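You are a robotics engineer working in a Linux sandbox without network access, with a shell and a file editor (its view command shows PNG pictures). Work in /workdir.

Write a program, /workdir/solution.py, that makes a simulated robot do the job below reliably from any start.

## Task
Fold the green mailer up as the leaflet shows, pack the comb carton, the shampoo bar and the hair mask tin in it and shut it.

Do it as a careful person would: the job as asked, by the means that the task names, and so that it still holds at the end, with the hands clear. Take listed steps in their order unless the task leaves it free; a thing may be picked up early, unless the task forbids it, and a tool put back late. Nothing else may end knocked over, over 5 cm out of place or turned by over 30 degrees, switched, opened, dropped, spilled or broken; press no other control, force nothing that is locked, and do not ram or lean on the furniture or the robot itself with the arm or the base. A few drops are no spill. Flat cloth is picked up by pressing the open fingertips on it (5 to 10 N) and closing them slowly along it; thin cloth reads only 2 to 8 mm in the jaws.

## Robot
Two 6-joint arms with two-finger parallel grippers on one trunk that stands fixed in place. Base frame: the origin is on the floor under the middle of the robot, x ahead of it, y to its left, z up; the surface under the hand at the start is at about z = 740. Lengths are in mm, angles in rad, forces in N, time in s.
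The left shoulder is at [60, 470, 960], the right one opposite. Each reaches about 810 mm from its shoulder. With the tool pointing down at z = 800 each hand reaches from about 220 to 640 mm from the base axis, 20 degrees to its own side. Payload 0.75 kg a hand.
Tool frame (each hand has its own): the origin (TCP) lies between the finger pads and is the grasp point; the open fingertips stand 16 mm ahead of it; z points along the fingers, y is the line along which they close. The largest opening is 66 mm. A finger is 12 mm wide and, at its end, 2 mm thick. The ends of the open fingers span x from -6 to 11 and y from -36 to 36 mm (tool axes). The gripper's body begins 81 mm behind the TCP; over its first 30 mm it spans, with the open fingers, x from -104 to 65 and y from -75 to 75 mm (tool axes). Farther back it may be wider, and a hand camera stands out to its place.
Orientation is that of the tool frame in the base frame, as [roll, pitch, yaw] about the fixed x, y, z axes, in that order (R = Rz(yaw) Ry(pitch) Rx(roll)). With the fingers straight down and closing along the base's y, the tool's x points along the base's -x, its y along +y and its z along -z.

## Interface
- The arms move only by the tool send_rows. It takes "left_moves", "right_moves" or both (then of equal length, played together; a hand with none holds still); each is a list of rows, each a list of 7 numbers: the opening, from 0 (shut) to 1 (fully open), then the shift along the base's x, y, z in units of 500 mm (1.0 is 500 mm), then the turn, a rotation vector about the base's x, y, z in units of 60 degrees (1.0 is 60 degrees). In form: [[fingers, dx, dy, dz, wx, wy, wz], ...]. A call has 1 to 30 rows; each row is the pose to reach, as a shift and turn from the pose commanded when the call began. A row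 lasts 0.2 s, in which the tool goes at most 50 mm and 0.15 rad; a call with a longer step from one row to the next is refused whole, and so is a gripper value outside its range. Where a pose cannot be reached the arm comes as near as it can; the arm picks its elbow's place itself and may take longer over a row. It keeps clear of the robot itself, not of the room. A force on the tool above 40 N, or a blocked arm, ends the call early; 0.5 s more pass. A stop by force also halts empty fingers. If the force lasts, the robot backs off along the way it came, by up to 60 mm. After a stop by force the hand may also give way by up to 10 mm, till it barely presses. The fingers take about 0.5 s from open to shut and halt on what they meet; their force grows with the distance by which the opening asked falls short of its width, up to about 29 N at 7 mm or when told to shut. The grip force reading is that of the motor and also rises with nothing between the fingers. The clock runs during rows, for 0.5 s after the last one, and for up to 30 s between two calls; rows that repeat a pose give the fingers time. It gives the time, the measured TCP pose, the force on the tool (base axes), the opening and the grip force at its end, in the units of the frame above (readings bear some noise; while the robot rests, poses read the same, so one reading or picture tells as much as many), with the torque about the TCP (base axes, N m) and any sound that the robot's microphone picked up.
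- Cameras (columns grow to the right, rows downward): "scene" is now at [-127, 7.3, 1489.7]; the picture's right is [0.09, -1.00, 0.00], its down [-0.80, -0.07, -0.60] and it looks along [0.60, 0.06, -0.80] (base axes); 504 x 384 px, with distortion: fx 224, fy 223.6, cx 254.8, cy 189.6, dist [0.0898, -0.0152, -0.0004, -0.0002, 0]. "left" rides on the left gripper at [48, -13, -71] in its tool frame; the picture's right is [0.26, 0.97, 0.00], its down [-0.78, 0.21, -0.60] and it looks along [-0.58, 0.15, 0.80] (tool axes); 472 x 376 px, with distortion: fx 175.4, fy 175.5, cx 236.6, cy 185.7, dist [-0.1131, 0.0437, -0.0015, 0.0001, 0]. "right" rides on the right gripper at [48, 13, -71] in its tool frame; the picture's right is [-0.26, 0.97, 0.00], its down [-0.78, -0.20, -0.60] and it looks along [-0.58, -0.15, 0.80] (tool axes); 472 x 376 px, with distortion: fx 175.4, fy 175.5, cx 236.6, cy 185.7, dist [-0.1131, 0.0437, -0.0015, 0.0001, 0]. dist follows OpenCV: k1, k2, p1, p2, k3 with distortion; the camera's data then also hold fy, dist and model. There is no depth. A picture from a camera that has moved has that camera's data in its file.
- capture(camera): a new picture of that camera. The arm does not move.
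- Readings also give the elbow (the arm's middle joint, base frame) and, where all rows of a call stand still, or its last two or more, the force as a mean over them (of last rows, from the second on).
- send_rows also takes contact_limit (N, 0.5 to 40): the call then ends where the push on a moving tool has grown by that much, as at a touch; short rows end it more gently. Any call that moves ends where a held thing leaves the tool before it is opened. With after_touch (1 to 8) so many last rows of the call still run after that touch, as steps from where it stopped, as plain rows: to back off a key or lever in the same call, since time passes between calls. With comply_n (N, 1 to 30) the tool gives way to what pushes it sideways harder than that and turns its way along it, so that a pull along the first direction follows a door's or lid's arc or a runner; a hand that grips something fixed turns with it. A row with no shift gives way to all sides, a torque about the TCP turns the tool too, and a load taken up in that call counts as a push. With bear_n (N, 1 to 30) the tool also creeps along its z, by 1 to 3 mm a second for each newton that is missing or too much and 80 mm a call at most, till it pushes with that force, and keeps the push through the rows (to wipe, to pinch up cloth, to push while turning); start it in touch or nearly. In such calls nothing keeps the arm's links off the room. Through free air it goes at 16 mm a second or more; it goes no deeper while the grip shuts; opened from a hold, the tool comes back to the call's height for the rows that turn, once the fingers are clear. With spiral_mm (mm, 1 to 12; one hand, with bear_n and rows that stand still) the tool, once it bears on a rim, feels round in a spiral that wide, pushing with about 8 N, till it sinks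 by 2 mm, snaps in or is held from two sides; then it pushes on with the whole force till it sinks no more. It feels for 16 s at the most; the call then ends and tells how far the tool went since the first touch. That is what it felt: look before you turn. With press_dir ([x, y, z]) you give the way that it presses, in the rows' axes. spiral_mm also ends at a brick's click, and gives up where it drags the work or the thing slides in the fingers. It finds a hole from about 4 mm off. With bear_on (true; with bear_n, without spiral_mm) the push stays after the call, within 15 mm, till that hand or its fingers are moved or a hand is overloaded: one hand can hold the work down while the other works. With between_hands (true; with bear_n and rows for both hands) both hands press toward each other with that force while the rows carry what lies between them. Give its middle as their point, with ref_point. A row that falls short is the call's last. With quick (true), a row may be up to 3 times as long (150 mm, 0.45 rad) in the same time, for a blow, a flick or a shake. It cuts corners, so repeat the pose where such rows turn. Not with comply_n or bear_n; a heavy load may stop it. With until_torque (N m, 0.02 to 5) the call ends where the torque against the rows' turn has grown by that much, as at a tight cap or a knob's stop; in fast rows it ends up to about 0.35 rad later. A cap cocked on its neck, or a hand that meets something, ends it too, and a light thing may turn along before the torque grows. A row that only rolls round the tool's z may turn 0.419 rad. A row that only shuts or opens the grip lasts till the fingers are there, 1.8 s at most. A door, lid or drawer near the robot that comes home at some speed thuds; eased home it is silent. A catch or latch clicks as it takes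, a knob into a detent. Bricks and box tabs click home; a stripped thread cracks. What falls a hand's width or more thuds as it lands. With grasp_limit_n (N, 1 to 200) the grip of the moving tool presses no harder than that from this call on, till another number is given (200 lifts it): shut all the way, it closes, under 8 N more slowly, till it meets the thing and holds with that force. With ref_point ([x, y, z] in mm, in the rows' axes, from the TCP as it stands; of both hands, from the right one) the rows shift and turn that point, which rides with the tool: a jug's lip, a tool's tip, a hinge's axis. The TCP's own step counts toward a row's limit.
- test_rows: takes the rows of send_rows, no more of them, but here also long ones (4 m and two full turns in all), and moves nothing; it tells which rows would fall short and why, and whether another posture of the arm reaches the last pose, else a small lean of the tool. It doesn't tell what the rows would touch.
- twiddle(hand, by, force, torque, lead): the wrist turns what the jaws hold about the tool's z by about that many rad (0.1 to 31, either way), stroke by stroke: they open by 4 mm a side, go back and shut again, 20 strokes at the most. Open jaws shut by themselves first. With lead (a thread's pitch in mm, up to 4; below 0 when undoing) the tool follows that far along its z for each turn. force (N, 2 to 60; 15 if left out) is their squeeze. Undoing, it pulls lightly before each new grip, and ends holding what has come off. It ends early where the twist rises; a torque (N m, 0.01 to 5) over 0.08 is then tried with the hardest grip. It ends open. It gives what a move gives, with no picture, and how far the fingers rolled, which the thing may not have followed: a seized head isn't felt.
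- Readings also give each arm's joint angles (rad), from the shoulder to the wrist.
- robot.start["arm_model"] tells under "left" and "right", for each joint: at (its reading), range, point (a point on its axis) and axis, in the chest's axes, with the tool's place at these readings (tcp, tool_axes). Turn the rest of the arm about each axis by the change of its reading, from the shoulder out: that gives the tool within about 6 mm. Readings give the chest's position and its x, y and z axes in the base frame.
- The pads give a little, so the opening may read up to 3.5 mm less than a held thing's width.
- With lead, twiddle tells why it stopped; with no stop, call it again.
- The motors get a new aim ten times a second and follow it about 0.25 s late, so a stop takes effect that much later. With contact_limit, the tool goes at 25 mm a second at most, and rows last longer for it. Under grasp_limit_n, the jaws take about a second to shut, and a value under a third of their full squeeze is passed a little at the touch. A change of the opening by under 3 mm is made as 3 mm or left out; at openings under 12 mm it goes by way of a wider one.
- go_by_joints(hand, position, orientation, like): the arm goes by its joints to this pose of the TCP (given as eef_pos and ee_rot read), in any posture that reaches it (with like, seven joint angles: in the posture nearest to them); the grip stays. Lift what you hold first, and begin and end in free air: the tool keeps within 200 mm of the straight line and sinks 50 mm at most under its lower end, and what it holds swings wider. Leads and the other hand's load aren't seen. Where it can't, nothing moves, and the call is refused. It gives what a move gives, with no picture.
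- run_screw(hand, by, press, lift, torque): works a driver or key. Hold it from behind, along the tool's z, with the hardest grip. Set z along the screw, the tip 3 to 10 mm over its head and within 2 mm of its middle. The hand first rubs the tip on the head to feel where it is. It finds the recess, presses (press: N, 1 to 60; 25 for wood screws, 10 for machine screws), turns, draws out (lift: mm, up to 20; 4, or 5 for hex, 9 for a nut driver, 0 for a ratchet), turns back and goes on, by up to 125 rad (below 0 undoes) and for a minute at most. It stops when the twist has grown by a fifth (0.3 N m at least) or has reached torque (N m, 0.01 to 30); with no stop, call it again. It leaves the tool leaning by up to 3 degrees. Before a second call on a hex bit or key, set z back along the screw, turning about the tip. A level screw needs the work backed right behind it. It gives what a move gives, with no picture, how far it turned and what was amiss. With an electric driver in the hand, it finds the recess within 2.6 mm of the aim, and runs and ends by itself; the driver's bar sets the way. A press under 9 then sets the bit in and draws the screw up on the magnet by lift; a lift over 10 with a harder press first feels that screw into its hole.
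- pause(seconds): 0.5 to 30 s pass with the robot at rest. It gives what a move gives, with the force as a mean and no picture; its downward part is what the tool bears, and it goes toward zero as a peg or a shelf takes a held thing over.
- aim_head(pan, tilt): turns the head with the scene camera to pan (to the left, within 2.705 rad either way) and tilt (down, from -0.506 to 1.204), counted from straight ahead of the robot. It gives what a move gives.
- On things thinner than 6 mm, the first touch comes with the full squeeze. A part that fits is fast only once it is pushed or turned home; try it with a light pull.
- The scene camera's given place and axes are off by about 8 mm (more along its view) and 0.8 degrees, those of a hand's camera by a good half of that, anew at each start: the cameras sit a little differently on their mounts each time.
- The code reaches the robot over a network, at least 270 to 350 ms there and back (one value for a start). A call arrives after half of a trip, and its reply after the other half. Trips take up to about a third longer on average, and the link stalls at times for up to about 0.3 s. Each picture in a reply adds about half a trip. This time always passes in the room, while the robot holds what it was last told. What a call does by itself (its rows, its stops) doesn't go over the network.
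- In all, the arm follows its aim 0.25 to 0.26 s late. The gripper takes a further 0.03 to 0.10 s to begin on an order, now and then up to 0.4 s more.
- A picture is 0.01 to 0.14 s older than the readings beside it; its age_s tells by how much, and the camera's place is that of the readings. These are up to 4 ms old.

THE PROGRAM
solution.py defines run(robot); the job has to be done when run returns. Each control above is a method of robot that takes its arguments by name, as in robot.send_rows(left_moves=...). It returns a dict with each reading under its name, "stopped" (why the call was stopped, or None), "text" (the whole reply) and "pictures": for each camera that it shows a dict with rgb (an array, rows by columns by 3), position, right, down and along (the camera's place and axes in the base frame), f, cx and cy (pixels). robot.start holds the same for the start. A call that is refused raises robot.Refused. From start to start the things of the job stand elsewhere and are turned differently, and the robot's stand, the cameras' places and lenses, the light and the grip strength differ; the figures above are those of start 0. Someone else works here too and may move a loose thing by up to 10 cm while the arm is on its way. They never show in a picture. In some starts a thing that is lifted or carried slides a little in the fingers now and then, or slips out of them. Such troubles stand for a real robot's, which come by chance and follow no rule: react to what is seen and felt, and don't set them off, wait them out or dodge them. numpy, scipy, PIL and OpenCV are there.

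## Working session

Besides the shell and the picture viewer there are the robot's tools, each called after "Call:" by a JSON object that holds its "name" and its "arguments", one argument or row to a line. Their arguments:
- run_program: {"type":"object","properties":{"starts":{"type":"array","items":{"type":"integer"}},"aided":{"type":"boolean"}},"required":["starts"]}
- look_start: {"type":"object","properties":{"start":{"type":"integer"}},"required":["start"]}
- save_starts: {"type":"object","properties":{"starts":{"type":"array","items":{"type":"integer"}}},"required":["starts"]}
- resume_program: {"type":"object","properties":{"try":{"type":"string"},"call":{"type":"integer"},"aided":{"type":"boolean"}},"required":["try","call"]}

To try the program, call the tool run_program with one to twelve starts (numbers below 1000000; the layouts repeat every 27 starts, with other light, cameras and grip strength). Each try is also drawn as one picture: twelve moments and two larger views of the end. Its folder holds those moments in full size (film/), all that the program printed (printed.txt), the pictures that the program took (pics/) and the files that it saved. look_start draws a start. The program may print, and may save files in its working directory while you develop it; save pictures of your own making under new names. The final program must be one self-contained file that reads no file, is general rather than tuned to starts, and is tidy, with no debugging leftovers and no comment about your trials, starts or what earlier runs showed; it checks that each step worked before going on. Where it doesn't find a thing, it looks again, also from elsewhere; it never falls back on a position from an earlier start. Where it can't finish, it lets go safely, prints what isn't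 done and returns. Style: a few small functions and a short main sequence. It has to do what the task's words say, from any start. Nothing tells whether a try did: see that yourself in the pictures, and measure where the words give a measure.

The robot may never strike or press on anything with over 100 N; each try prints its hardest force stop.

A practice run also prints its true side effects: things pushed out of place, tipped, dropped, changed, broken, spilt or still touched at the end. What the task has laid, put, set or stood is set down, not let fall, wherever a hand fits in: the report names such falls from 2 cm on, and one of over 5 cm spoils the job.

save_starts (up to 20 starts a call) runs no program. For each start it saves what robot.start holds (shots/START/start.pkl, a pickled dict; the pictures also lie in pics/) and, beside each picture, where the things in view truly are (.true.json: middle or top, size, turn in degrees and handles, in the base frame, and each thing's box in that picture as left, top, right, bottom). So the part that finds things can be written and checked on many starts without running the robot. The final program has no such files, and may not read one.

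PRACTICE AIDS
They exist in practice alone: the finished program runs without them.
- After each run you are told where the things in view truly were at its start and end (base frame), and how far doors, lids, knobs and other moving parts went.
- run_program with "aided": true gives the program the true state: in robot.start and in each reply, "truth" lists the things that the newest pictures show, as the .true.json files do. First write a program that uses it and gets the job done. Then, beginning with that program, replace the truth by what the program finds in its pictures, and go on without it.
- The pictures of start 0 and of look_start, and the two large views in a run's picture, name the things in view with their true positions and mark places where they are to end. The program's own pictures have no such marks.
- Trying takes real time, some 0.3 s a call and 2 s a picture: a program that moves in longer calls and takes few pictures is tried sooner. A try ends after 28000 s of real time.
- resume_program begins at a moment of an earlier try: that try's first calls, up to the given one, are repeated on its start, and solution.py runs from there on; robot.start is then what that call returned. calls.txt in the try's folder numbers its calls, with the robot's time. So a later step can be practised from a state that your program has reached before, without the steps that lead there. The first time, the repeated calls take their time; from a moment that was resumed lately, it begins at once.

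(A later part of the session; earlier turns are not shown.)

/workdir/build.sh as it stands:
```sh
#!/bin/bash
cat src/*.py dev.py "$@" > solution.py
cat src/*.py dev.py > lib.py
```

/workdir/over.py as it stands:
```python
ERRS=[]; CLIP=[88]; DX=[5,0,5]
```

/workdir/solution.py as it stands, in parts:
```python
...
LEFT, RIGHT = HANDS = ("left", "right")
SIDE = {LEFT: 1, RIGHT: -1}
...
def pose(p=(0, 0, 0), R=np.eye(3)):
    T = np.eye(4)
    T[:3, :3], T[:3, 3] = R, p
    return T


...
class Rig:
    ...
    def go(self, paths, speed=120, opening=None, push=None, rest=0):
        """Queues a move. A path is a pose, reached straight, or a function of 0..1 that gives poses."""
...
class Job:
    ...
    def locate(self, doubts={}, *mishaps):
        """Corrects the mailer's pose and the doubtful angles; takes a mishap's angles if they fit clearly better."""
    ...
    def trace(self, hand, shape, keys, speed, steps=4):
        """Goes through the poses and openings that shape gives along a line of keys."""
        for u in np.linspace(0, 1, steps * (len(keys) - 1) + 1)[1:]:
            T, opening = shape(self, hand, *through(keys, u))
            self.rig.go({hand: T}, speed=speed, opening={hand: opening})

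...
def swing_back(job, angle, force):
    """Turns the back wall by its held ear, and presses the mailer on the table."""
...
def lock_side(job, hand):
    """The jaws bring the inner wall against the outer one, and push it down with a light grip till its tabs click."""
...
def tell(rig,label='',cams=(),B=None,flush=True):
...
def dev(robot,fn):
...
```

View /workdir/v/a.png

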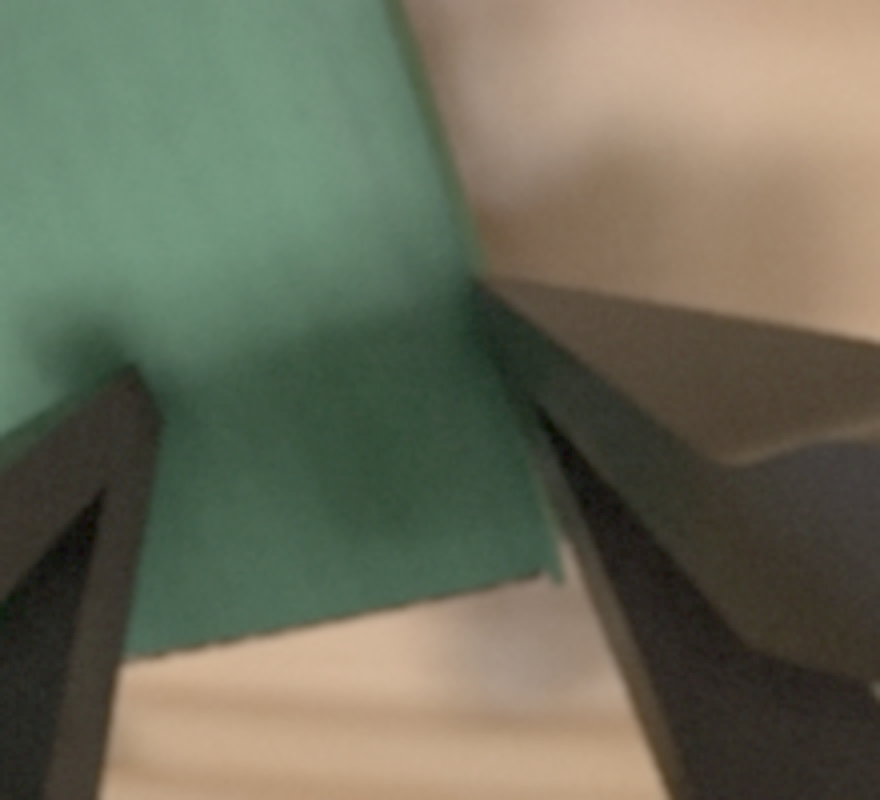

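Call:
{"name": "run_program", "arguments": {
  "starts": [340,331],
  "aided": true
}}

```text
start 340: the program ran to its end; ended at 1003 s after 338 calls; force stops 0; side effects: none; picture: runs/131_start340/film.png
truly, at the start (base frame, mm): green mailer middle [312.0, -93.0, 741.0], turned -67.0 degrees; comb carton middle [424.0, 240.0, 748.0], turned -109.0 degrees; green mailer inside top [315.0, -92.0, 743.0], turned -67.0 degrees; shampoo bar middle [603.0, 223.0, 750.0], turned -158.0 degrees; hair mask tin middle [333.0, 206.0, 749.0], turned 160.0 degrees; green mailer front wall middle [225.0, -131.0, 741.0], turned to 0.0 degrees (shut 90.0, open 0.0); green mailer left outer wall middle [261.0, 25.0, 741.0], turned to -0.0 degrees (shut 90.0, open 0.0); green mailer left front ear middle [180.0, -23.0, 741.0], turned to -0.0 degrees (shut 90.0, open 0.0); green mailer back wall middle [399.0, -56.0, 741.0], turned to -0.0 degrees (shut 90.0, open 0.0); green mailer left wall top middle [245.0, 61.0, 741.0], turned to 0.0 degrees (shut 90.0, open 0.0); green mailer left back ear middle [351.0, 50.0, 741.0], turned to 0.0 degrees (shut 90.0, open 0.0); green mailer right outer wall middle [363.0, -212.0, 741.0], turned to -0.0 degrees (shut 90.0, open 0.0); green mailer right front ear middle [272.0, -237.0, 741.0], turned to -0.0 degrees (shut 90.0, open 0.0); green mailer left inner wall middle [230.0, 96.0, 741.0], turned to 0.0 degrees (shut 90.0, open 0.0); green mailer right back ear middle [443.0, -164.0, 741.0], turned to 0.0 degrees (shut 90.0, open 0.0); green mailer right wall top middle [378.0, -248.0, 741.0], turned to 0.0 degrees (shut 90.0, open 0.0)
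truly, at the end (base frame, mm): green mailer right wall top middle [421.0, -112.0, 812.0], turned to 90.8 degrees (shut 90.0, open 0.0); green mailer right outer wall middle [421.0, -116.0, 777.0], turned to 89.6 degrees (shut 90.0, open 0.0); green mailer left wall top middle [418.0, 68.0, 812.0], turned to 93.5 degrees (shut 90.0, open 0.0); green mailer left outer wall middle [418.0, 72.0, 777.0], turned to 89.6 degrees (shut 90.0, open 0.0); green mailer left inner wall middle [418.0, 64.0, 777.0], turned to 85.9 degrees (shut 90.0, open 0.0); green mailer lid middle [420.0, -22.0, 810.0], turned to 91.2 degrees (shut 90.0, open 0.0); green mailer front wall middle [360.0, -23.0, 777.0], turned to 89.3 degrees (shut 90.0, open 0.0)
truly, parts that move: green mailer front wall turns from 90 (shut) to 0 (open) degrees: 0 at the start, 0 to 159.3 on the way, 89.3 at the end; green mailer left outer wall turns from 90 (shut) to 0 (open) degrees: -0 at the start, -0 to 90.3 on the way, 89.6 at the end; green mailer left front ear turns from 90 (shut) to 0 (open) degrees: -0 at the start, -71 to 127.6 on the way, 89.5 at the end; green mailer back wall turns from 90 (shut) to 0 (open) degrees: -0 at the start, -0.5 to 92.3 on the way, 91.1 at the end; green mailer left wall top turns from 90 (shut) to 0 (open) degrees: 0 at the start, 0 to 98.1 on the way, 93.5 at the end; green mailer left back ear turns from 90 (shut) to 0 (open) degrees: 0 at the start, 0 to 100.9 on the way, 89.5 at the end; green mailer right outer wall turns from 90 (shut) to 0 (open) degrees: -0 at the start, -0 to 90.3 on the way, 89.6 at the end; green mailer right front ear turns from 90 (shut) to 0 (open) degrees: -0 at the start, -71 to 123.8 on the way, 89.5 at the end

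start 331: the program ran to its end; ended at 904 s after 298 calls; force stops 2, the hardest at 42 N; side effects: none; picture: runs/131_start331/film.png
truly, at the start (base frame, mm): green mailer middle [299.0, -259.0, 741.0], turned -106.0 degrees; comb carton middle [603.0, -47.0, 748.0], turned 1.0 degrees; green mailer inside top [303.0, -260.0, 743.0], turned -106.0 degrees; shampoo bar middle [407.0, 65.0, 750.0], turned -90.0 degrees; hair mask tin middle [457.0, -37.0, 749.0], turned -37.0 degrees; green mailer left inner wall middle [356.0, -61.0, 741.0], turned to 0.0 degrees (shut 90.0, open 0.0); green mailer left wall top middle [345.0, -97.0, 741.0], turned to 0.0 degrees (shut 90.0, open 0.0); green mailer left outer wall middle [335.0, -135.0, 741.0], turned to -0.0 degrees (shut 90.0, open 0.0); green mailer back wall middle [390.0, -285.0, 741.0], turned to -0.0 degrees (shut 90.0, open 0.0); green mailer left front ear middle [242.0, -121.0, 741.0], turned to -0.0 degrees (shut 90.0, open 0.0); green mailer left back ear middle [421.0, -173.0, 741.0], turned to 0.0 degrees (shut 90.0, open 0.0); green mailer lid middle [479.0, -311.0, 741.0], turned to -0.0 degrees (shut 90.0, open 0.0); green mailer right back ear middle [356.0, -396.0, 741.0], turned to 0.0 degrees (shut 90.0, open 0.0); green mailer right outer wall middle [263.0, -383.0, 741.0], turned to -0.0 degrees (shut 90.0, open 0.0); green mailer front wall middle [208.0, -233.0, 741.0], turned to 0.0 degrees (shut 90.0, open 0.0); green mailer left lid wing middle [509.0, -206.0, 741.0], turned to 0.0 degrees (shut 90.0, open 0.0)
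truly, at the end (base frame, mm): green mailer right wall top middle [407.0, -113.0, 812.0], turned to 90.7 degrees (shut 90.0, open 0.0); green mailer right outer wall middle [407.0, -116.0, 777.0], turned to 89.6 degrees (shut 90.0, open 0.0); green mailer right inner wall middle [407.0, -109.0, 777.0], turned to 88.8 degrees (shut 90.0, open 0.0); green mailer left wall top middle [407.0, 68.0, 812.0], turned to 93.4 degrees (shut 90.0, open 0.0); green mailer left outer wall middle [407.0, 71.0, 777.0], turned to 89.6 degrees (shut 90.0, open 0.0); green mailer left inner wall middle [407.0, 64.0, 777.0], turned to 86.0 degrees (shut 90.0, open 0.0); green mailer lid middle [407.0, -22.0, 810.0], turned to 91.2 degrees (shut 90.0, open 0.0); green mailer front wall middle [348.0, -22.0, 777.0], turned to 89.3 degrees (shut 90.0, open 0.0)
truly, parts that move: green mailer left inner wall turns from 90 (shut) to 0 (open) degrees: 0 at the start, 0 to 110.4 on the way, 86 at the end; green mailer left wall top turns from 90 (shut) to 0 (open) degrees: 0 at the start, 0 to 97.9 on the way, 93.4 at the end; green mailer left outer wall turns from 90 (shut) to 0 (open) degrees: -0 at the start, -0 to 90.4 on the way, 89.6 at the end; green mailer back wall turns from 90 (shut) to 0 (open) degrees: -0 at the start, -0.2 to 92.3 on the way, 91.1 at the end; green mailer left front ear turns from 90 (shut) to 0 (open) degrees: -0 at the start, -73.9 to 127.2 on the way, 89.5 at the end; green mailer left back ear turns from 90 (shut) to 0 (open) degrees: 0 at the start, 0 to 109.4 on the way, 89.5 at the end; green mailer lid turns from 90 (shut) to 0 (open) degrees: -0 at the start, -4 to 91.3 on the way, 91.2 at the end; green mailer right back ear turns from 90 (shut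) to 0 (open) degrees: 0 at the start, 0 to 158.2 on the way, 89.5 at the end
```

```bash
cd /workdir && cp final_v3.py solution.py; sed -n '/>> curl_side right/,/>> press_side right/p' runs/131_start340/out.txt | cut -c1-250; echo; grep -nE "stopped|short" runs/131_start331/printed.txt | cut -c1-260; grep -B3 -A8 -E "stopped in" runs/131_start331/printed.txt | cut -c1-230 | head -40; for d in runs/126_start*; do grep -h "dip_inner_wall box" $d/out.txt | tail -1 | sed 's/.*RO/RO/' | cut -c1-200; done
```

```text
>> curl_side right
KEPT at call 204
>> dip_inner_wall right
KEPT at call 205
   [209] moved [-5.7  1.3  0.9] fit0.93 err[ 0.7  3.  -0.4] B 88(?) RO 90(90) RT 66(68) RI 17(14)
[209 592s] dip_inner_wall box[394, 24, 741] -78 t0 | F90 rfe90 lbe89 rbe91 LO90 LT82 LI98 RO90 RT68 RI14 Ltab86.5/3.4 | l [-88 -17  14] e[-5 -2 -8] F[-5  9  4] g8 | r [ 71 -24  68] e[1 1 0] F[ -9 -12   3] g64
>> lock_side right
KEPT at call 209
   [223] moved [0.6 0.3 0.1] fit0.60 err[ 0.9  1.4 -1.3] B 88(?) RO 90(90) RT 85(80) RI 95(99) ALT -0.22 RO49 RT43 RI73
[223 631s] lock_side box[396, 24, 742] -77 t0 | F90 rfe89 lbe89 rbe89 LO90 LT82 LI98 RO89 RT80 RI99 Ltab86.6/3.5 Rtab85.4/3.7 | l [-88 -16  16] e[-4 -1 -6] F[ 1 -1 -2] g8 | r [ 86 -10 105] e[0 0 0] F[10 15 -5] g0
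>> press_side right

18:   [80] ['stops so far: 1, the hardest at 42 N', 'stopped in row 16 (right hand): the force on the tool passed its limit at 42 N (the readings are from after the stop); the commanded pose is now the measured one']
32:   [91] ['stops so far: 2, the hardest at 42 N', 'stopped in row 6 (right hand): the force on the tool passed its limit at 40 N (the readings are from after the stop); the commanded pose is now the measured one']
116:   [155] ['stops so far: 2, the hardest at 42 N', 'stopped in row 4 (left hand): the held thing left the tool; the commanded pose is now the measured one']
KEPT at call 74
   [78] moved [ 1.3  0.3 -0. ] fit0.73 err[ 1.3  0.3 -0. ]
[78 211s] peel_handle box[299, -259, 741] -106 t0 |  | r [116  87  31] e[0 0 0] F[3 1 7] g60
   [80] ['stops so far: 1, the hardest at 42 N', 'stopped in row 16 (right hand): the force on the tool passed its limit at 42 N (the readings are from after the stop); the commanded pose is now the measured one']
   [81] ['stops so far: 1, the hardest at 42 N']
   [82] ['stops so far: 1, the hardest at 42 N']
   [83] ['stops so far: 1, the hardest at 42 N']
   [84] ['stops so far: 1, the hardest at 42 N']
   [86] moved [-2.7  1.4  0.2] fit0.65 err[1.1 0.3 0.2] rbe 4(1)
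[86 226s] peel_handle box[301, -257, 742] -106 t0 |  | r [117  87  67] e[ 0  0 -1] F[13  7 -6] g45
FALSE peel_handle
>> peel_handle
--
   [89] moved [0.5 0.1 0.1] fit0.74 err[1.6 0.4 0.3]
[89 229s] peel_handle box[301, -257, 742] -106 t0 |  | r [116  87  30] e[0 0 0] F[12  3 -7] g60
   [90] ['stops so far: 1, the hardest at 42 N']
   [91] ['stops so far: 2, the hardest at 42 N', 'stopped in row 6 (right hand): the force on the tool passed its limit at 40 N (the readings are from after the stop); the commanded pose is now the measured one']
   [92] ['stops so far: 2, the hardest at 42 N']
   [93] ['stops so far: 2, the hardest at 42 N']
   [94] ['stops so far: 2, the hardest at 42 N']
   [95] ['stops so far: 2, the hardest at 42 N']
   [97] moved [-2.   0.9  0.6] fit0.70 err[ 2.  -0.1 -0.1] rbe 18(16)
[97 244s] peel_handle box[303, -255, 742] -105 t0 | rbe15 | r [117  86  67] e[0 0 0] F[12  6 -6] g52
>> take_handle
KEPT at call 97
--
KEPT at call 152
   [153] ['stops so far: 2, the hardest at 42 N']
   [154] ['stops so far: 2, the hardest at 42 N']
   [155] ['stops so far: 2, the hardest at 42 N', 'stopped in row 4 (left hand): the held thing left the tool; the commanded pose is now the measured one']
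   [156] ['stops so far: 2, the hardest at 42 N']
   [157] ['stops so far: 2, the hardest at 42 N']
   [158] ['stops so far: 2, the hardest at 42 N']
   [159] ['stops so far: 2, the hardest at 42 N']
   [160] ['heard: click, click', 'stops so far: 2, the hardest at 42 N']
   [161] ['stops so far: 2, the hardest at 42 N']
   [162] ['stops so far: 2, the hardest at 42 N']
   [164] moved [-0.1 -1.2  0.3] fit0.55 err[ 1.3 -1.   0.7] B 91(91) LO 90(90) LT 85(80) LI 95(99) ALT -0.05 LO51 LT37 LI66
RO90 RT69 RI14 Ltab86.4/3.6 | l [-88 -15  20] e[-3  0 -2] F[-4  8  8] g8 | r [ 69 -26  69] e[3 0 1] F[ -9 -13   6] g64
RO90 RT67 RI14 Ltab86.5/3.4 | l [-91 -10  20] e[-4  1 -2] F[-5  8  9] g8 | r [ 69 -22  69] e[1 2 2] F[ -8 -11   4] g64
RO90 RT71 RI13 Ltab86.4/3.4 | l [-90 -10  21] e[-2  0 -1] F[-5  9 10] g8 | r [ 70 -21  69] e[4 2 2] F[-10 -17   6] g64
RO90 RT66 RI14 Ltab86.5/3.3 | l [-87 -17  21] e[-3  0 -1] F[-6 10 10] g8 | r [ 67 -22  69] e[2 2 1] F[ -8 -12   4] g64
RO90 RT68 RI14 Ltab86.4/3.5 | l [-86 -16  22] e[-2  0  0] F[-6 10 12] g8 | r [ 69 -23  69] e[1 2 1] F[-10 -12   4] g64
RO90 RT72 RI13 Ltab86.4/3.3 | l [-89 -10  20] e[-3  0 -2] F[-6 10 10] g8 | r [ 70 -21  69] e[2 2 2] F[-10 -15   4] g64
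RO90 RT69 RI13 rw-1 Ltab86.6/3.5 | l [-90 -12  21] e[-2  0 -1] F[-4  8 12] g8 | r [ 70 -25  69] e[2 1 2] F[ -9 -12   4] g64
RO90 RT74 RI12 rw-1 Ltab86.4/3.4 | l [-87 -14  20] e[-4  1 -2] F[-4  9  9] g8 | r [ 70 -21  68] e[4 2 0] F[-12 -16   5] g65
RO90 RT71 RI13 Ltab86.4/3.5 | l [-90 -14  22] e[-1  0  0] F[-6  9 12] g8 | r [ 71 -22  68] e[2 2 1] F[ -9 -13   3] g64
RO90 RT70 RI14 Ltab86.4/3.4 | l [-89 -16  23] e[-1  1  1] F[-6 10 13] g8 | r [ 70 -26  67] e[2 0 0] F[-11 -12   3] g64
```

```bash
cd /workdir && cat multi.py; sed -n '/^def through/,/^$/p;/^def finger/,/^$/p;/^def tip_at/,/^$/p;/^def axes/,/^$/p' solution.py; grep -A1 ">> dip_inner_wall" runs/131_start3*/out.txt runs/126_start31[0-3]/out.txt | grep KEPT
cat > e70.py <<'E'
DZ=0; DX=0; KEYS=None; HAND=RIGHT
def main(rig,j):
    hand=HAND
    j.locate({"back": 3, hand + " outer": 3, hand + " top": 5, hand + " inner": 5})
    true=j.box
    j.box=j.box@pose([-SIDE[hand]*DX,0,DZ])
    keys=KEYS or [(38, 80, 22, 64), (58, 82, 18, 42), (59, 66, 12, 39), (61, 57, 8, 36)]
    j.trace(hand, at_side, keys, 60, 3)
    j.rig.go({}, rest=6)
    if hand==LEFT: swing_back(j,90,12)
    tell(rig,'dipped',(hand,),true)
    j.box=true
    lock_side(j,hand)
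def run(robot): dev(robot,main)
E
cat > st2.sh <<'E'
#!/bin/bash
echo "$1" > over.py; shift
./build.sh e70.py over.py && python3 multi.py "$@"
E
chmod +x st2.sh; ./st2.sh 'DZ=4' 131_start340:205
```

```text
# multi.py RUN:CALL ... : appends several kept states; the right one is picked by the clock
import sys,pickle,base64,zlib,glob
out={}
for a in sys.argv[1:]:
    r,n=a.split(':'); n=int(n); d=glob.glob('/workdir/runs/'+r+'*')[0]
    S=pickle.load(open(d+'/states.pkl','rb'))
    o=[o for k,_,_,o in pickle.load(open(d+'/log.pkl','rb')) if k==n][0]
    out[(o['t'],*o['left_eef_pos'],*o['right_eef_pos'])]=(n,base64.b64encode(zlib.compress(S[n])))
open('/workdir/solution.py','a').write('\nRESUMES=%r\n'%out)
def axes(lean, toward, camera):
    """Tool axes: the fingers point down, by lean degrees towards one compass direction; the camera is on another."""
    return rot(Z, toward) @ rot(Y, -lean) @ DOWN @ rot(Z, toward + 180 - camera)

def tip_at(point, R, tip=TIP):
    """The tool's pose with axes R and a fingertip at a point."""
    return pose(np.array(point, float) - R @ tip, R)

def finger(R, way, opening):
    """In the tool's frame, the tip of the finger that lies farther along a direction."""
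    return TIP + np.sign(R[:, 1] @ way) * opening / 2 * Y

def through(points, u):
    """The point at 0..1 of a line through evenly timed points."""
    return np.array([np.interp(u, np.linspace(0, 1, len(points)), column) for column in np.transpose(points)])

runs/131_start331/out.txt-KEPT at call 147
runs/131_start331/out.txt-KEPT at call 192
runs/131_start340/out.txt-KEPT at call 157
runs/131_start340/out.txt-KEPT at call 205
runs/126_start310/out.txt-KEPT at call 153
runs/126_start310/out.txt-KEPT at call 201
runs/126_start311/out.txt-KEPT at call 157
runs/126_start311/out.txt-KEPT at call 202
runs/126_start312/out.txt-KEPT at call 172
runs/126_start312/out.txt-KEPT at call 217
runs/126_start313/out.txt-KEPT at call 151
runs/126_start313/out.txt-KEPT at call 202
```

Call:
{"name": "resume_program", "arguments": {
  "try": "runs/131_start340",
  "call": 205,
  "aided": true
}}

```text
start 340: the program ran to its end; ended at 626 s after 17 calls; force stops 0; side effects: order box left side is still touched; order box left inner is still touched; picture: runs/132_start340/film.png
truly, at the start (base frame, mm): green mailer middle [312.0, -93.0, 741.0], turned -67.0 degrees; comb carton middle [424.0, 240.0, 748.0], turned -109.0 degrees; green mailer inside top [315.0, -92.0, 743.0], turned -67.0 degrees; shampoo bar middle [603.0, 223.0, 750.0], turned -158.0 degrees; hair mask tin middle [333.0, 206.0, 749.0], turned 160.0 degrees; green mailer front wall middle [225.0, -131.0, 741.0], turned to 0.0 degrees (shut 90.0, open 0.0); green mailer left outer wall middle [261.0, 25.0, 741.0], turned to -0.0 degrees (shut 90.0, open 0.0); green mailer left front ear middle [180.0, -23.0, 741.0], turned to -0.0 degrees (shut 90.0, open 0.0); green mailer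 back wall middle [399.0, -56.0, 741.0], turned to -0.0 degrees (shut 90.0, open 0.0); green mailer left wall top middle [245.0, 61.0, 741.0], turned to 0.0 degrees (shut 90.0, open 0.0); green mailer left back ear middle [351.0, 50.0, 741.0], turned to 0.0 degrees (shut 90.0, open 0.0); green mailer right outer wall middle [363.0, -212.0, 741.0], turned to -0.0 degrees (shut 90.0, open 0.0); green mailer right front ear middle [272.0, -237.0, 741.0], turned to -0.0 degrees (shut 90.0, open 0.0); green mailer left inner wall middle [230.0, 96.0, 741.0], turned to 0.0 degrees (shut 90.0, open 0.0); green mailer right back ear middle [443.0, -164.0, 741.0], turned to 0.0 degrees (shut 90.0, open 0.0); green mailer right wall top middle [378.0, -248.0, 741.0], turned to 0.0 degrees (shut 90.0, open 0.0)
truly, at the end (base frame, mm): green mailer middle [395.0, 23.0, 742.0], turned -78.0 degrees; comb carton middle [441.0, -644.0, 748.0], turned 99.0 degrees; green mailer inside top [399.0, 24.0, 744.0], turned -78.0 degrees; shampoo bar middle [318.0, -775.0, 750.0], turned 60.0 degrees; hair mask tin middle [322.0, -647.0, 749.0], turned 103.0 degrees; green mailer left outer wall middle [375.0, 114.0, 779.0], turned to 89.8 degrees (shut 90.0, open 0.0); green mailer left inner wall middle [377.0, 108.0, 780.0], turned to 98.4 degrees (shut 90.0, open 0.0); green mailer left wall top middle [376.0, 111.0, 814.0], turned to 81.9 degrees (shut 90.0, open 0.0); green mailer right wall top middle [414.0, -65.0, 813.0], turned to 81.6 degrees (shut 90.0, open 0.0); green mailer right lid wing middle [479.0, -71.0, 870.0], turned to 0.1 degrees (shut 90.0, open 0.0); green mailer right inner wall middle [414.0, -61.0, 779.0], turned to 97.8 degrees (shut 90.0, open 0.0);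 green mailer right outer wall middle [415.0, -68.0, 777.0], turned to 89.7 degrees (shut 90.0, open 0.0); green mailer right front ear middle [383.0, -72.0, 776.0], turned to 89.5 degrees (shut 90.0, open 0.0); green mailer front wall middle [338.0, 10.0, 778.0], turned to 90.5 degrees (shut 90.0, open 0.0); green mailer lid middle [455.0, 35.0, 871.0], turned to -0.5 degrees (shut 90.0, open 0.0); green mailer back wall middle [453.0, 36.0, 778.0], turned to 89.1 degrees (shut 90.0, open 0.0)
truly, parts that move: green mailer front wall turns from 90 (shut) to 0 (open) degrees: 0 at the start, 0 to 159.3 on the way, 90.5 at the end; green mailer left outer wall turns from 90 (shut) to 0 (open) degrees: -0 at the start, -0 to 90.3 on the way, 89.8 at the end; green mailer left front ear turns from 90 (shut) to 0 (open) degrees: -0 at the start, -71 to 127.6 on the way, 89.8 at the end; green mailer back wall turns from 90 (shut) to 0 (open) degrees: -0 at the start, -0.5 to 92.3 on the way, 89.1 at the end; green mailer left wall top turns from 90 (shut) to 0 (open) degrees: 0 at the start, 0 to 98.1 on the way, 81.9 at the end; green mailer left back ear turns from 90 (shut) to 0 (open) degrees: 0 at the start, 0 to 100.9 on the way, 89.5 at the end; green mailer right outer wall turns from 90 (shut) to 0 (open) degrees: -0 at the start, -0 to 90.4 on the way, 89.7 at the end; green mailer right front ear turns from 90 (shut) to 0 (open) degrees: -0 at the start, -71 to 123.8 on the way, 89.5 at the end
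```

```bash
cd /workdir && cat runs/132_start340/out.txt | cut -c1-250; cat > e70.py <<'E'
CASES=[(0,0)]; KEYS=None; HAND=RIGHT; LOCK=False
OLD=[(38, 80, 22, 64), (58, 82, 18, 42), (59, 66, 12, 39), (61, 57, 8, 36)]
def main(rig,j):
    hand=HAND
    j.locate({"back": 3, hand + " outer": 3, hand + " top": 5, hand + " inner": 5})
    true=j.box
    keys=KEYS or OLD
    for i,(dx,dz) in enumerate(CASES):
        j.box=true@pose([-SIDE[hand]*dx,0,dz])
        j.trace(hand, at_side, keys, 60, 3)
        j.rig.go({}, rest=6)
        tell(rig,'dipped %s'%((dx,dz),),(hand,),true)
        if i<len(CASES)-1:
            j.box=true
            j.trace(hand, at_side, [keys[-1],(55,70,22,48),keys[0]], 60, 3)
    if hand==LEFT: swing_back(j,90,12)
    j.box=true
    if LOCK: lock_side(j,hand)
def run(robot): dev(robot,main)
E
./st2.sh 'CASES=[(-3,4),(0,6),(-3,6),(0,8),(0,10)]' 131_start340:205
```

```text
   [209] moved [-7.2 -0.4  0.9] fit0.88 err[-0.9  1.3 -0.5] B 88(?) RO 90(90) RT 66(68) RI 17(14)
[209 592s] main box[394, 24, 742] -78 t0 | F90 lfe89 rfe90 lbe89 rbe91 LO90 LT82 LI98 RO90 RT67 RI14 Ltab86.4/3.4 | l [-87 -15  14] e[-5 -2 -8] F[-9 13  4] g8 | r [ 73 -22  68] e[1 1 1] F[ -9 -11   3] g64
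[211 597s] dipped box[397, 25, 742] -77 t0 | F90 rfe89 lbe89 rbe91 LO90 LT82 LI98 RO90 RT98 RI12 Ltab86.4/3.5 | l [-87 -13  14] e[-5  0 -8] F[ 4 -5 -2] g8 | r [ 78 -11  60] e[-1  1  2] F[-4 -5  4] g36
>> lock_side right
KEPT at call 211
   [222] moved [0.6 0.9 0.1] fit0.47 err[-1.4  1.5 -0.4] B 89(?) RO 90(90) RT 85(82) RI 95(98) ALT -0.20 RO48 RT40 RI70
[222 624s] lock_side box[395, 23, 742] -78 t0 | F90 rfe89 lbe89 rbe89 LO89 LT81 LI98 RO89 RT81 RI97 Ltab86.4/3.5 Rtab85.4/3.6 | l [-86 -16  16] e[-4 -1 -6] F[ 0 -1 -2] g8 | r [ 85 -10 106] e[0 0 0] F[11 15 -3] g0
```

Call:
{"name": "resume_program", "arguments": {
  "try": "runs/131_start340",
  "call": 205,
  "aided": true
}}

```text
start 340: the program ran to its end; ended at 623 s after 14 calls; force stops 0; side effects: order box right roll is still touched; order box left side is still touched; order box left inner is still touched; picture: runs/133_start340/film.png
truly, at the start (base frame, mm): green mailer middle [312.0, -93.0, 741.0], turned -67.0 degrees; comb carton middle [424.0, 240.0, 748.0], turned -109.0 degrees; green mailer inside top [315.0, -92.0, 743.0], turned -67.0 degrees; shampoo bar middle [603.0, 223.0, 750.0], turned -158.0 degrees; hair mask tin middle [333.0, 206.0, 749.0], turned 160.0 degrees; green mailer front wall middle [225.0, -131.0, 741.0], turned to 0.0 degrees (shut 90.0, open 0.0); green mailer left outer wall middle [261.0, 25.0, 741.0], turned to -0.0 degrees (shut 90.0, open 0.0); green mailer left front ear middle [180.0, -23.0, 741.0], turned to -0.0 degrees (shut 90.0, open 0.0); green mailer back wall middle [399.0, -56.0, 741.0], turned to -0.0 degrees (shut 90.0, open 0.0); green mailer left wall top middle [245.0, 61.0, 741.0], turned to 0.0 degrees (shut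 90.0, open 0.0); green mailer left back ear middle [351.0, 50.0, 741.0], turned to 0.0 degrees (shut 90.0, open 0.0); green mailer right outer wall middle [363.0, -212.0, 741.0], turned to -0.0 degrees (shut 90.0, open 0.0); green mailer right front ear middle [272.0, -237.0, 741.0], turned to -0.0 degrees (shut 90.0, open 0.0); green mailer left inner wall middle [230.0, 96.0, 741.0], turned to 0.0 degrees (shut 90.0, open 0.0); green mailer right back ear middle [443.0, -164.0, 741.0], turned to 0.0 degrees (shut 90.0, open 0.0); green mailer right wall top middle [378.0, -248.0, 741.0], turned to 0.0 degrees (shut 90.0, open 0.0)
truly, at the end (base frame, mm): green mailer middle [396.0, 26.0, 742.0], turned -77.0 degrees; comb carton middle [441.0, -644.0, 748.0], turned 99.0 degrees; green mailer inside top [400.0, 27.0, 744.0], turned -77.0 degrees; shampoo bar middle [318.0, -775.0, 750.0], turned 60.0 degrees; hair mask tin middle [322.0, -647.0, 749.0], turned 103.0 degrees; green mailer left outer wall middle [375.0, 116.0, 778.0], turned to 90.0 degrees (shut 90.0, open 0.0); green mailer left inner wall middle [377.0, 110.0, 779.0], turned to 98.4 degrees (shut 90.0, open 0.0); green mailer right wall top middle [417.0, -62.0, 813.0], turned to 81.6 degrees (shut 90.0, open 0.0); green mailer right inner wall middle [408.0, -25.0, 816.0], turned to 4.5 degrees (shut 90.0, open 0.0); green mailer left wall top middle [376.0, 113.0, 814.0], turned to 82.0 degrees (shut 90.0, open 0.0); green mailer left back ear middle [408.0, 121.0, 777.0], turned to 89.6 degrees (shut 90.0, open 0.0); green mailer right front ear middle [385.0, -69.0, 775.0], turned to 89.8 degrees (shut 90.0, open 0.0); green mailer right outer wall middle [417.0, -65.0, 777.0], turned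 to 90.3 degrees (shut 90.0, open 0.0); green mailer right back ear middle [449.0, -54.0, 776.0], turned to 91.0 degrees (shut 90.0, open 0.0); green mailer front wall middle [339.0, 12.0, 777.0], turned to 90.5 degrees (shut 90.0, open 0.0); green mailer right lid wing middle [481.0, -67.0, 870.0], turned to 0.1 degrees (shut 90.0, open 0.0)
truly, parts that move: green mailer front wall turns from 90 (shut) to 0 (open) degrees: 0 at the start, 0 to 91 on the way, 90.5 at the end; green mailer left outer wall turns from 90 (shut) to 0 (open) degrees: -0 at the start, -0 to 90.3 on the way, 90 at the end; green mailer left front ear turns from 90 (shut) to 0 (open) degrees: -0 at the start, -0 to -0 on the way, -0 at the end; green mailer back wall turns from 90 (shut) to 0 (open) degrees: -0 at the start, -0 to 89.2 on the way, 89.2 at the end; green mailer left wall top turns from 90 (shut) to 0 (open) degrees: 0 at the start, 0 to 82.7 on the way, 82 at the end; green mailer left back ear turns from 90 (shut) to 0 (open) degrees: 0 at the start, 0 to 89.8 on the way, 89.6 at the end; green mailer right outer wall turns from 90 (shut) to 0 (open) degrees: -0 at the start, -0 to 90.4 on the way, 90.3 at the end; green mailer right front ear turns from 90 (shut) to 0 (open) degrees: -0 at the start, -0 to 90.1 on the way, 89.8 at the end
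```

```bash
cd /workdir && cat $(ls -d runs/* | sort -t/ -k2 -n | tail -1)/out.txt | cut -c1-250
```

```text
   [209] moved [-6.5 -0.2  1. ] fit0.87 err[-1.   1.7 -0.4] B 88(?) RO 90(90) RT 66(68) RI 17(14)
[209 592s] main box[394, 23, 741] -78 t0 | F90 rfe90 lbe89 rbe91 LO90 LT82 LI97 RO90 RT68 RI14 Ltab86.5/3.4 | l [-87 -15  15] e[-4 -1 -7] F[-6  9  4] g8 | r [ 72 -22  68] e[1 1 1] F[-10 -11   3] g64
[211 597s] dipped (-3, 4) box[400, 28, 741] -76 t0 | F90 rfe90 lbe89 rbe91 LO90 LT82 LI97 RO90 RT72 RI11 Ltab86.5/3.4 | l [-90 -12  14] e[-7  2 -8] F[ 3  0 -2] g8 | r [ 73 -10  76] e[-3  3 17] F[-14 -18  17] g36
[213 603s] dipped (0, 6) box[397, 26, 742] -77 t0 | F90 rfe89 lbe89 rbe91 LO90 LT82 LI97 RO89 RT96 RI11 Ltab86.5/3.4 | l [-89 -13  15] e[-6  0 -7] F[ 2  0 -1] g8 | r [ 77 -12  62] e[-1  0  2] F[ -9 -11   4] g35
[215 610s] dipped (-3, 6) box[400, 28, 742] -76 t0 | F90 rfe90 lbe89 rbe91 LO90 LT82 LI98 RO90 RT76 RI6 Ltab86.4/3.4 | l [-90 -12  15] e[-7  2 -7] F[ 3  2 -1] g8 | r [ 72 -11  76] e[-3  2 15] F[-14 -18  18] g37
[217 616s] dipped (0, 8) box[396, 26, 742] -77 t0 | F90 rfe90 lbe89 rbe91 LO90 LT82 LI98 RO90 RT77 RI6 Ltab86.4/3.5 | l [-89 -14  15] e[-6  0 -7] F[ 2  2 -1] g8 | r [ 75 -12  75] e[-4  0 13] F[-14 -14  15] g36
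[219 623s] dipped (0, 10) box[396, 26, 742] -77 t0 | F90 rfe89 lbe89 rbe91 LO90 LT82 LI98 RO90 RT81 RI4 Ltab86.6/3.5 | l [-88 -14  15] e[-6  0 -7] F[ 2  1 -1] g8 | r [ 70 -15  78] e[-8 -3 14] F[-13 -12  13] g35
```

```bash
cd /workdir && sed -n '/^class Arm/,/^class Rig/p' final_v3.py | grep -nE "def |property" ; grep -n "true_tool\|\.lag\|\.miss" final_v3.py; sed -n '/^def hold_down/,/^def press_lid/p' final_v3.py
./st2.sh 'KEYS=[(38, 80, 22, 64), (58, 78, 23, 43), (59, 66, 12, 39), (61, 57, 8, 36)]; CASES=[(-3,4),(-3,6),(-5,6),(0,10),(3,-4),(0,0)]; LOCK=True' 131_start340:205
```

```text
4:    def __init__(self, name, reading):
13:    def read(self, reading):
19:    def joints(self, T):
24:    @property
25:    def goal(self):
28:    def give(self, q, push):
35:    def commands(self, start, rows):
176:def true_tool(hand, q, errors):
182:    return true_tool(hand, q, errors) @ CAMERA[hand] @ small(errors[12:])
218:        return true_tool(self.name, self.aim, self.errors)
626:            r = view.misses(models[0], x[own] * wobble)
628:            J[:, :n] = np.transpose([view.misses(model, x[own] * wobble) - r for model in models[1:]]) / 0.01
629:            J[:, own] = np.transpose([view.misses(models[0], (x[own] + e) * wobble) - r for e in np.eye(6) * 0.1]) / 0.1
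630:            open_beyond = view.misses(models[0], x[own] * wobble, 4 - np.minimum(r, 0)) > np.maximum(r, 0) + 1
753:        tool = true_tool(arm.name, a + u * (b - a), errors)
1307:    heading = lambda u: (true_tool(arm.name, mix(a, b, u), arm.errors) @ inv(grip))[:3, 0]
1624:    if apply(true_tool(LEFT, arm.q, arm.errors), TIP)[2] > TABLE + 67:
def hold_down(job, x):
    """The left fingers, on edge, press on the left wall's top. Tells whether they have stayed on it."""
    arm, on_wall = job.rig[LEFT], lambda z: job.box @ tip_at([x, -33, z], axes(65, 0, 0))
    job.hover(LEFT, lambda: on_wall(112), 0, {"tuck": 6, "lid": 6})
    job.rig.go({LEFT: on_wall(81)}, speed=40)
    job.press(LEFT, 20, 6)
    job.rig.run()
    if apply(true_tool(LEFT, arm.q, arm.errors), TIP)[2] > TABLE + 67:
        return True
    job.back_off(LEFT, 60)
    return False


def while_held_down(job, work):
    require(any(hold_down(job, x) for x in (-80, -77, -74)), "the mailer could not be held down")
    work(job)
    job.press(LEFT, 0, 3)
    job.rig.go({LEFT: raised(job.rig[LEFT].goal, 15)}, speed=20, rest=2)
    job.back_off(LEFT, 70)


def press_lid(job):
```

Call:
{"name": "resume_program", "arguments": {
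  "try": "runs/131_start340",
  "call": 205,
  "aided": true
}}

```text
start 340: the program ran to its end; ended at 662 s after 27 calls; force stops 0; side effects: order box left side is still touched; order box left inner is still touched; picture: runs/134_start340/film.png
truly, at the start (base frame, mm): green mailer middle [312.0, -93.0, 741.0], turned -67.0 degrees; comb carton middle [424.0, 240.0, 748.0], turned -109.0 degrees; green mailer inside top [315.0, -92.0, 743.0], turned -67.0 degrees; shampoo bar middle [603.0, 223.0, 750.0], turned -158.0 degrees; hair mask tin middle [333.0, 206.0, 749.0], turned 160.0 degrees; green mailer front wall middle [225.0, -131.0, 741.0], turned to 0.0 degrees (shut 90.0, open 0.0); green mailer left outer wall middle [261.0, 25.0, 741.0], turned to -0.0 degrees (shut 90.0, open 0.0); green mailer left front ear middle [180.0, -23.0, 741.0], turned to -0.0 degrees (shut 90.0, open 0.0); green mailer back wall middle [399.0, -56.0, 741.0], turned to -0.0 degrees (shut 90.0, open 0.0); green mailer left wall top middle [245.0, 61.0, 741.0], turned to 0.0 degrees (shut 90.0, open 0.0); green mailer left back ear middle [351.0, 50.0, 741.0], turned to 0.0 degrees (shut 90.0, open 0.0); green mailer right outer wall middle [363.0, -212.0, 741.0], turned to -0.0 degrees (shut 90.0, open 0.0); green mailer right front ear middle [272.0, -237.0, 741.0], turned to -0.0 degrees (shut 90.0, open 0.0); green mailer left inner wall middle [230.0, 96.0, 741.0], turned to 0.0 degrees (shut 90.0, open 0.0); green mailer right back ear middle [443.0, -164.0, 741.0], turned to 0.0 degrees (shut 90.0, open 0.0); green mailer right wall top middle [378.0, -248.0, 741.0], turned to 0.0 degrees (shut 90.0, open 0.0)
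truly, at the end (base frame, mm): green mailer middle [396.0, 23.0, 743.0], turned -78.0 degrees; comb carton middle [441.0, -644.0, 748.0], turned 99.0 degrees; green mailer inside top [400.0, 24.0, 744.0], turned -78.0 degrees; shampoo bar middle [318.0, -775.0, 750.0], turned 60.0 degrees; hair mask tin middle [322.0, -647.0, 749.0], turned 103.0 degrees; green mailer left outer wall middle [376.0, 114.0, 780.0], turned to 89.9 degrees (shut 90.0, open 0.0); green mailer left inner wall middle [377.0, 108.0, 781.0], turned to 98.9 degrees (shut 90.0, open 0.0); green mailer left wall top middle [376.0, 110.0, 815.0], turned to 81.5 degrees (shut 90.0, open 0.0); green mailer right wall top middle [415.0, -65.0, 813.0], turned to 81.0 degrees (shut 90.0, open 0.0); green mailer right lid wing middle [480.0, -71.0, 870.0], turned to 0.1 degrees (shut 90.0, open 0.0); green mailer right inner wall middle [414.0, -61.0, 779.0], turned to 98.3 degrees (shut 90.0, open 0.0); green mailer right outer wall middle [416.0, -68.0, 777.0], turned to 89.7 degrees (shut 90.0, open 0.0); green mailer right front ear middle [384.0, -72.0, 776.0], turned to 89.5 degrees (shut 90.0, open 0.0); green mailer front wall middle [338.0, 10.0, 778.0], turned to 90.5 degrees (shut 90.0, open 0.0); green mailer lid middle [456.0, 35.0, 871.0], turned to -1.0 degrees (shut 90.0, open 0.0); green mailer back wall middle [454.0, 36.0, 778.0], turned to 89.3 degrees (shut 90.0, open 0.0)
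truly, parts that move: green mailer front wall turns from 90 (shut) to 0 (open) degrees: 0 at the start, 0 to 91 on the way, 90.5 at the end; green mailer left outer wall turns from 90 (shut) to 0 (open) degrees: -0 at the start, -0 to 90.3 on the way, 89.9 at the end; green mailer left front ear turns from 90 (shut) to 0 (open) degrees: -0 at the start, -0 to -0 on the way, -0 at the end; green mailer back wall turns from 90 (shut) to 0 (open) degrees: -0 at the start, -0 to 89.3 on the way, 89.3 at the end; green mailer left wall top turns from 90 (shut) to 0 (open) degrees: 0 at the start, 0 to 82.7 on the way, 81.5 at the end; green mailer left back ear turns from 90 (shut) to 0 (open) degrees: 0 at the start, 0 to 89.8 on the way, 89.6 at the end; green mailer right outer wall turns from 90 (shut) to 0 (open) degrees: -0 at the start, -0 to 90.4 on the way, 89.7 at the end; green mailer right front ear turns from 90 (shut) to 0 (open) degrees: -0 at the start, -0 to 90 on the way, 89.5 at the end
```

```bash
cd /workdir && cat $(ls -d runs/* | sort -t/ -k2 -n | tail -1)/out.txt | sed 's/ box.*RO/ RO/; s/Ltab[^|]*| l [^|]*//' | cut -c1-200; ./st2.sh 'HAND=LEFT; KEYS=[(38, 80, 22, 64), (58, 78, 23, 43), (59, 66, 12, 39), (61, 57, 8, 36)]; CASES=[(0,0),(-3,4),(-3,6),(3,-4),(0,0)]; LOCK=True' 131_start340:157
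```

```text
   [209] moved [-6.5 -0.2  1. ] fit0.87 err[-1.   1.7 -0.4] B 88(?) RO 90(90) RT 66(68) RI 17(14)
[209 592s] main RO90 RT68 RI14 | r [ 72 -22  68] e[1 1 1] F[-10 -11   3] g64
[211 597s] dipped (-3, 4) RO90 RT98 RI11 | r [ 75 -11  61] e[0 1 2] F[ -9 -12   3] g36
[213 604s] dipped (-3, 6) RO90 RT98 RI9 | r [ 75 -12  62] e[0 0 1] F[ -9 -13   3] g37
[215 612s] dipped (-5, 6) RO90 RT98 RI9 | r [ 74 -12  61] e[0 1 1] F[-10 -14   4] g37
[217 619s] dipped (0, 10) RO88 RT94 RI8 | r [ 77 -12  65] e[-1  0  1] F[ -9 -12   3] g37
[219 626s] dipped (3, -4) RO89 RT98 RI22 | r [ 79 -12  56] e[-2  1  5] F[ -8 -10   6] g37
[221 633s] dipped (0, 0) RO90 RT99 RI18 | r [ 77 -12  57] e[-1  0  2] F[ -9 -11   5] g37
>> lock_side right
KEPT at call 221
   [232] moved [ 1.8  2.1 -0.4] fit0.47 err[ 0.4  1.9 -0.8] B 89(?) RO 90(90) RT 85(81) RI 95(98) ALT -0.11 RO48 RT40 RI70
[232 661s] lock_side RO89 RT81 RI98 lid-1 | r [ 84 -11 106] e[0 0 0] F[ 8 12 -3] g0
```

Call:
{"name": "resume_program", "arguments": {
  "try": "runs/131_start340",
  "call": 157,
  "aided": true
}}

```text
start 340: the program ran to its end; ended at 528 s after 32 calls; force stops 0; side effects: order box right back ear is still touched; picture: runs/135_start340/film.png
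truly, at the start (base frame, mm): green mailer middle [312.0, -93.0, 741.0], turned -67.0 degrees; comb carton middle [424.0, 240.0, 748.0], turned -109.0 degrees; green mailer inside top [315.0, -92.0, 743.0], turned -67.0 degrees; shampoo bar middle [603.0, 223.0, 750.0], turned -158.0 degrees; hair mask tin middle [333.0, 206.0, 749.0], turned 160.0 degrees; green mailer front wall middle [225.0, -131.0, 741.0], turned to 0.0 degrees (shut 90.0, open 0.0); green mailer left outer wall middle [261.0, 25.0, 741.0], turned to -0.0 degrees (shut 90.0, open 0.0); green mailer left front ear middle [180.0, -23.0, 741.0], turned to -0.0 degrees (shut 90.0, open 0.0); green mailer back wall middle [399.0, -56.0, 741.0], turned to -0.0 degrees (shut 90.0, open 0.0); green mailer left wall top middle [245.0, 61.0, 741.0], turned to 0.0 degrees (shut 90.0, open 0.0); green mailer left back ear middle [351.0, 50.0, 741.0], turned to 0.0 degrees (shut 90.0, open 0.0); green mailer right outer wall middle [363.0, -212.0, 741.0], turned to -0.0 degrees (shut 90.0, open 0.0); green mailer right front ear middle [272.0, -237.0, 741.0], turned to -0.0 degrees (shut 90.0, open 0.0); green mailer left inner wall middle [230.0, 96.0, 741.0], turned to 0.0 degrees (shut 90.0, open 0.0); green mailer right back ear middle [443.0, -164.0, 741.0], turned to 0.0 degrees (shut 90.0, open 0.0); green mailer right wall top middle [378.0, -248.0, 741.0], turned to 0.0 degrees (shut 90.0, open 0.0)
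truly, at the end (base frame, mm): green mailer middle [381.0, -58.0, 742.0], turned -117.0 degrees; comb carton middle [441.0, -644.0, 748.0], turned 99.0 degrees; green mailer inside top [385.0, -60.0, 743.0], turned -117.0 degrees; shampoo bar middle [318.0, -775.0, 750.0], turned 60.0 degrees; hair mask tin middle [322.0, -647.0, 749.0], turned 103.0 degrees; green mailer right back ear middle [369.0, -152.0, 775.0], turned to 92.2 degrees (shut 90.0, open 0.0); green mailer right outer wall middle [322.0, -173.0, 742.0], turned to 0.7 degrees (shut 90.0, open 0.0); green mailer left wall top middle [422.0, 22.0, 813.0], turned to 80.7 degrees (shut 90.0, open 0.0); green mailer left lid wing middle [482.0, 12.0, 870.0], turned to 1.3 degrees (shut 90.0, open 0.0); green mailer right wall top middle [304.0, -207.0, 742.0], turned to 0.0 degrees (shut 90.0, open 0.0); green mailer left inner wall middle [421.0, 19.0, 779.0], turned to 98.6 degrees (shut 90.0, open 0.0); green mailer left outer wall middle [424.0, 25.0, 777.0], turned to 89.7 degrees (shut 90.0, open 0.0); green mailer left front ear middle [392.0, 38.0, 776.0], turned to 89.5 degrees (shut 90.0, open 0.0); green mailer right front ear middle [263.0, -121.0, 775.0], turned to -38.0 degrees (shut 90.0, open 0.0); green mailer left back ear middle [451.0, 8.0, 775.0], turned to 89.5 degrees (shut 90.0, open 0.0); green mailer back wall middle [433.0, -85.0, 777.0], turned to 91.1 degrees (shut 90.0, open 0.0)
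truly, parts that move: green mailer front wall turns from 90 (shut) to 0 (open) degrees: 0 at the start, 0 to 159.3 on the way, 88.2 at the end; green mailer left outer wall turns from 90 (shut) to 0 (open) degrees: -0 at the start, -0 to 90.3 on the way, 89.7 at the end; green mailer left front ear turns from 90 (shut) to 0 (open) degrees: -0 at the start, -71 to 127.6 on the way, 89.5 at the end; green mailer back wall turns from 90 (shut) to 0 (open) degrees: -0 at the start, -0.5 to 92.3 on the way, 91.1 at the end; green mailer left wall top turns from 90 (shut) to 0 (open) degrees: 0 at the start, 0 to 95.6 on the way, 80.7 at the end; green mailer left back ear turns from 90 (shut) to 0 (open) degrees: 0 at the start, 0 to 100.9 on the way, 89.5 at the end; green mailer right outer wall turns from 90 (shut) to 0 (open) degrees: -0 at the start, -0 to 1 on the way, 0.7 at the end; green mailer right front ear turns from 90 (shut) to 0 (open) degrees: -0 at the start, -71 to -0 on the way, -38 at the end
```

```bash
cd /workdir && cat $(ls -d runs/* | sort -t/ -k2 -n | tail -1)/out.txt | sed 's/| r .*//' | cut -c1-220; cp final_v3.py solution.py
```

```text
   [162] moved [  9.4 -10.6   7.5] fit0.69 err[-0.2  1.  -0.1] B 87(87) LO 90(90) LT 64(65) LI 15(14)
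[162 458s] main box[383, -58, 741] -118 t0 | B86 lfe90 rfe-38 lbe90 rbe91 LO90 LT65 LI14 lw1 | l [-78   0  69] e[-3  2  1] F[-12  16   4] g64 
[164 464s] dipped (0, 0) box[378, -59, 741] -116 t0 | B86 lfe89 rfe-38 lbe89 rbe94 LO86 LT91 LI22 lw1 | l [-77 -11  60] e[1 1 5] F[-11  15   6] g38 
[166 471s] dipped (-3, 4) box[379, -60, 741] -116 t0 | B86 lfe89 rfe-38 lbe89 rbe94 LO88 LT95 LI15 lw1 | l [-74 -12  60] e[1 0 2] F[-10  14   3] g38 
[168 478s] dipped (-3, 6) box[379, -61, 741] -116 t0 | B86 lfe89 rfe-38 lbe89 rbe94 LO86 LT93 LI14 lw1 | l [-75 -12  62] e[0 0 2] F[-11  16   3] g37 
[170 485s] dipped (3, -4) box[380, -61, 741] -116 t0 | B86 lfe89 rfe-38 lbe89 rbe94 LO84 LT76 LI43 lw1 | l [-79 -10  59] e[3 3 9] F[-10  14   9] g37 
[172 492s] dipped (0, 0) box[378, -61, 741] -115 t0 | B86 lfe89 rfe-38 lbe88 rbe94 LO83 LT78 LI39 lw1 | l [-77 -10  60] e[2 2 5] F[-12  15   6] g37 
>> lock_side left
KEPT at call 172
   [189] moved [ 0.2 -4.2  1.4] fit0.43 err[-1.  -1.4  0.3] B 89(91) LO 90(90) LT 85(81) LI 95(99) ALT -0.06 LO49 LT42 LI72
[189 524s] lock_side box[381, -58, 742] -117 t0 | B91 lfe89 rfe-38 lbe89 rbe92 LO89 LT80 LI98 lw1 Ltab85.2/3.7 | l [-86  -3 104] e[0 0 0] F[ 13 -18  -2] g0 
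```

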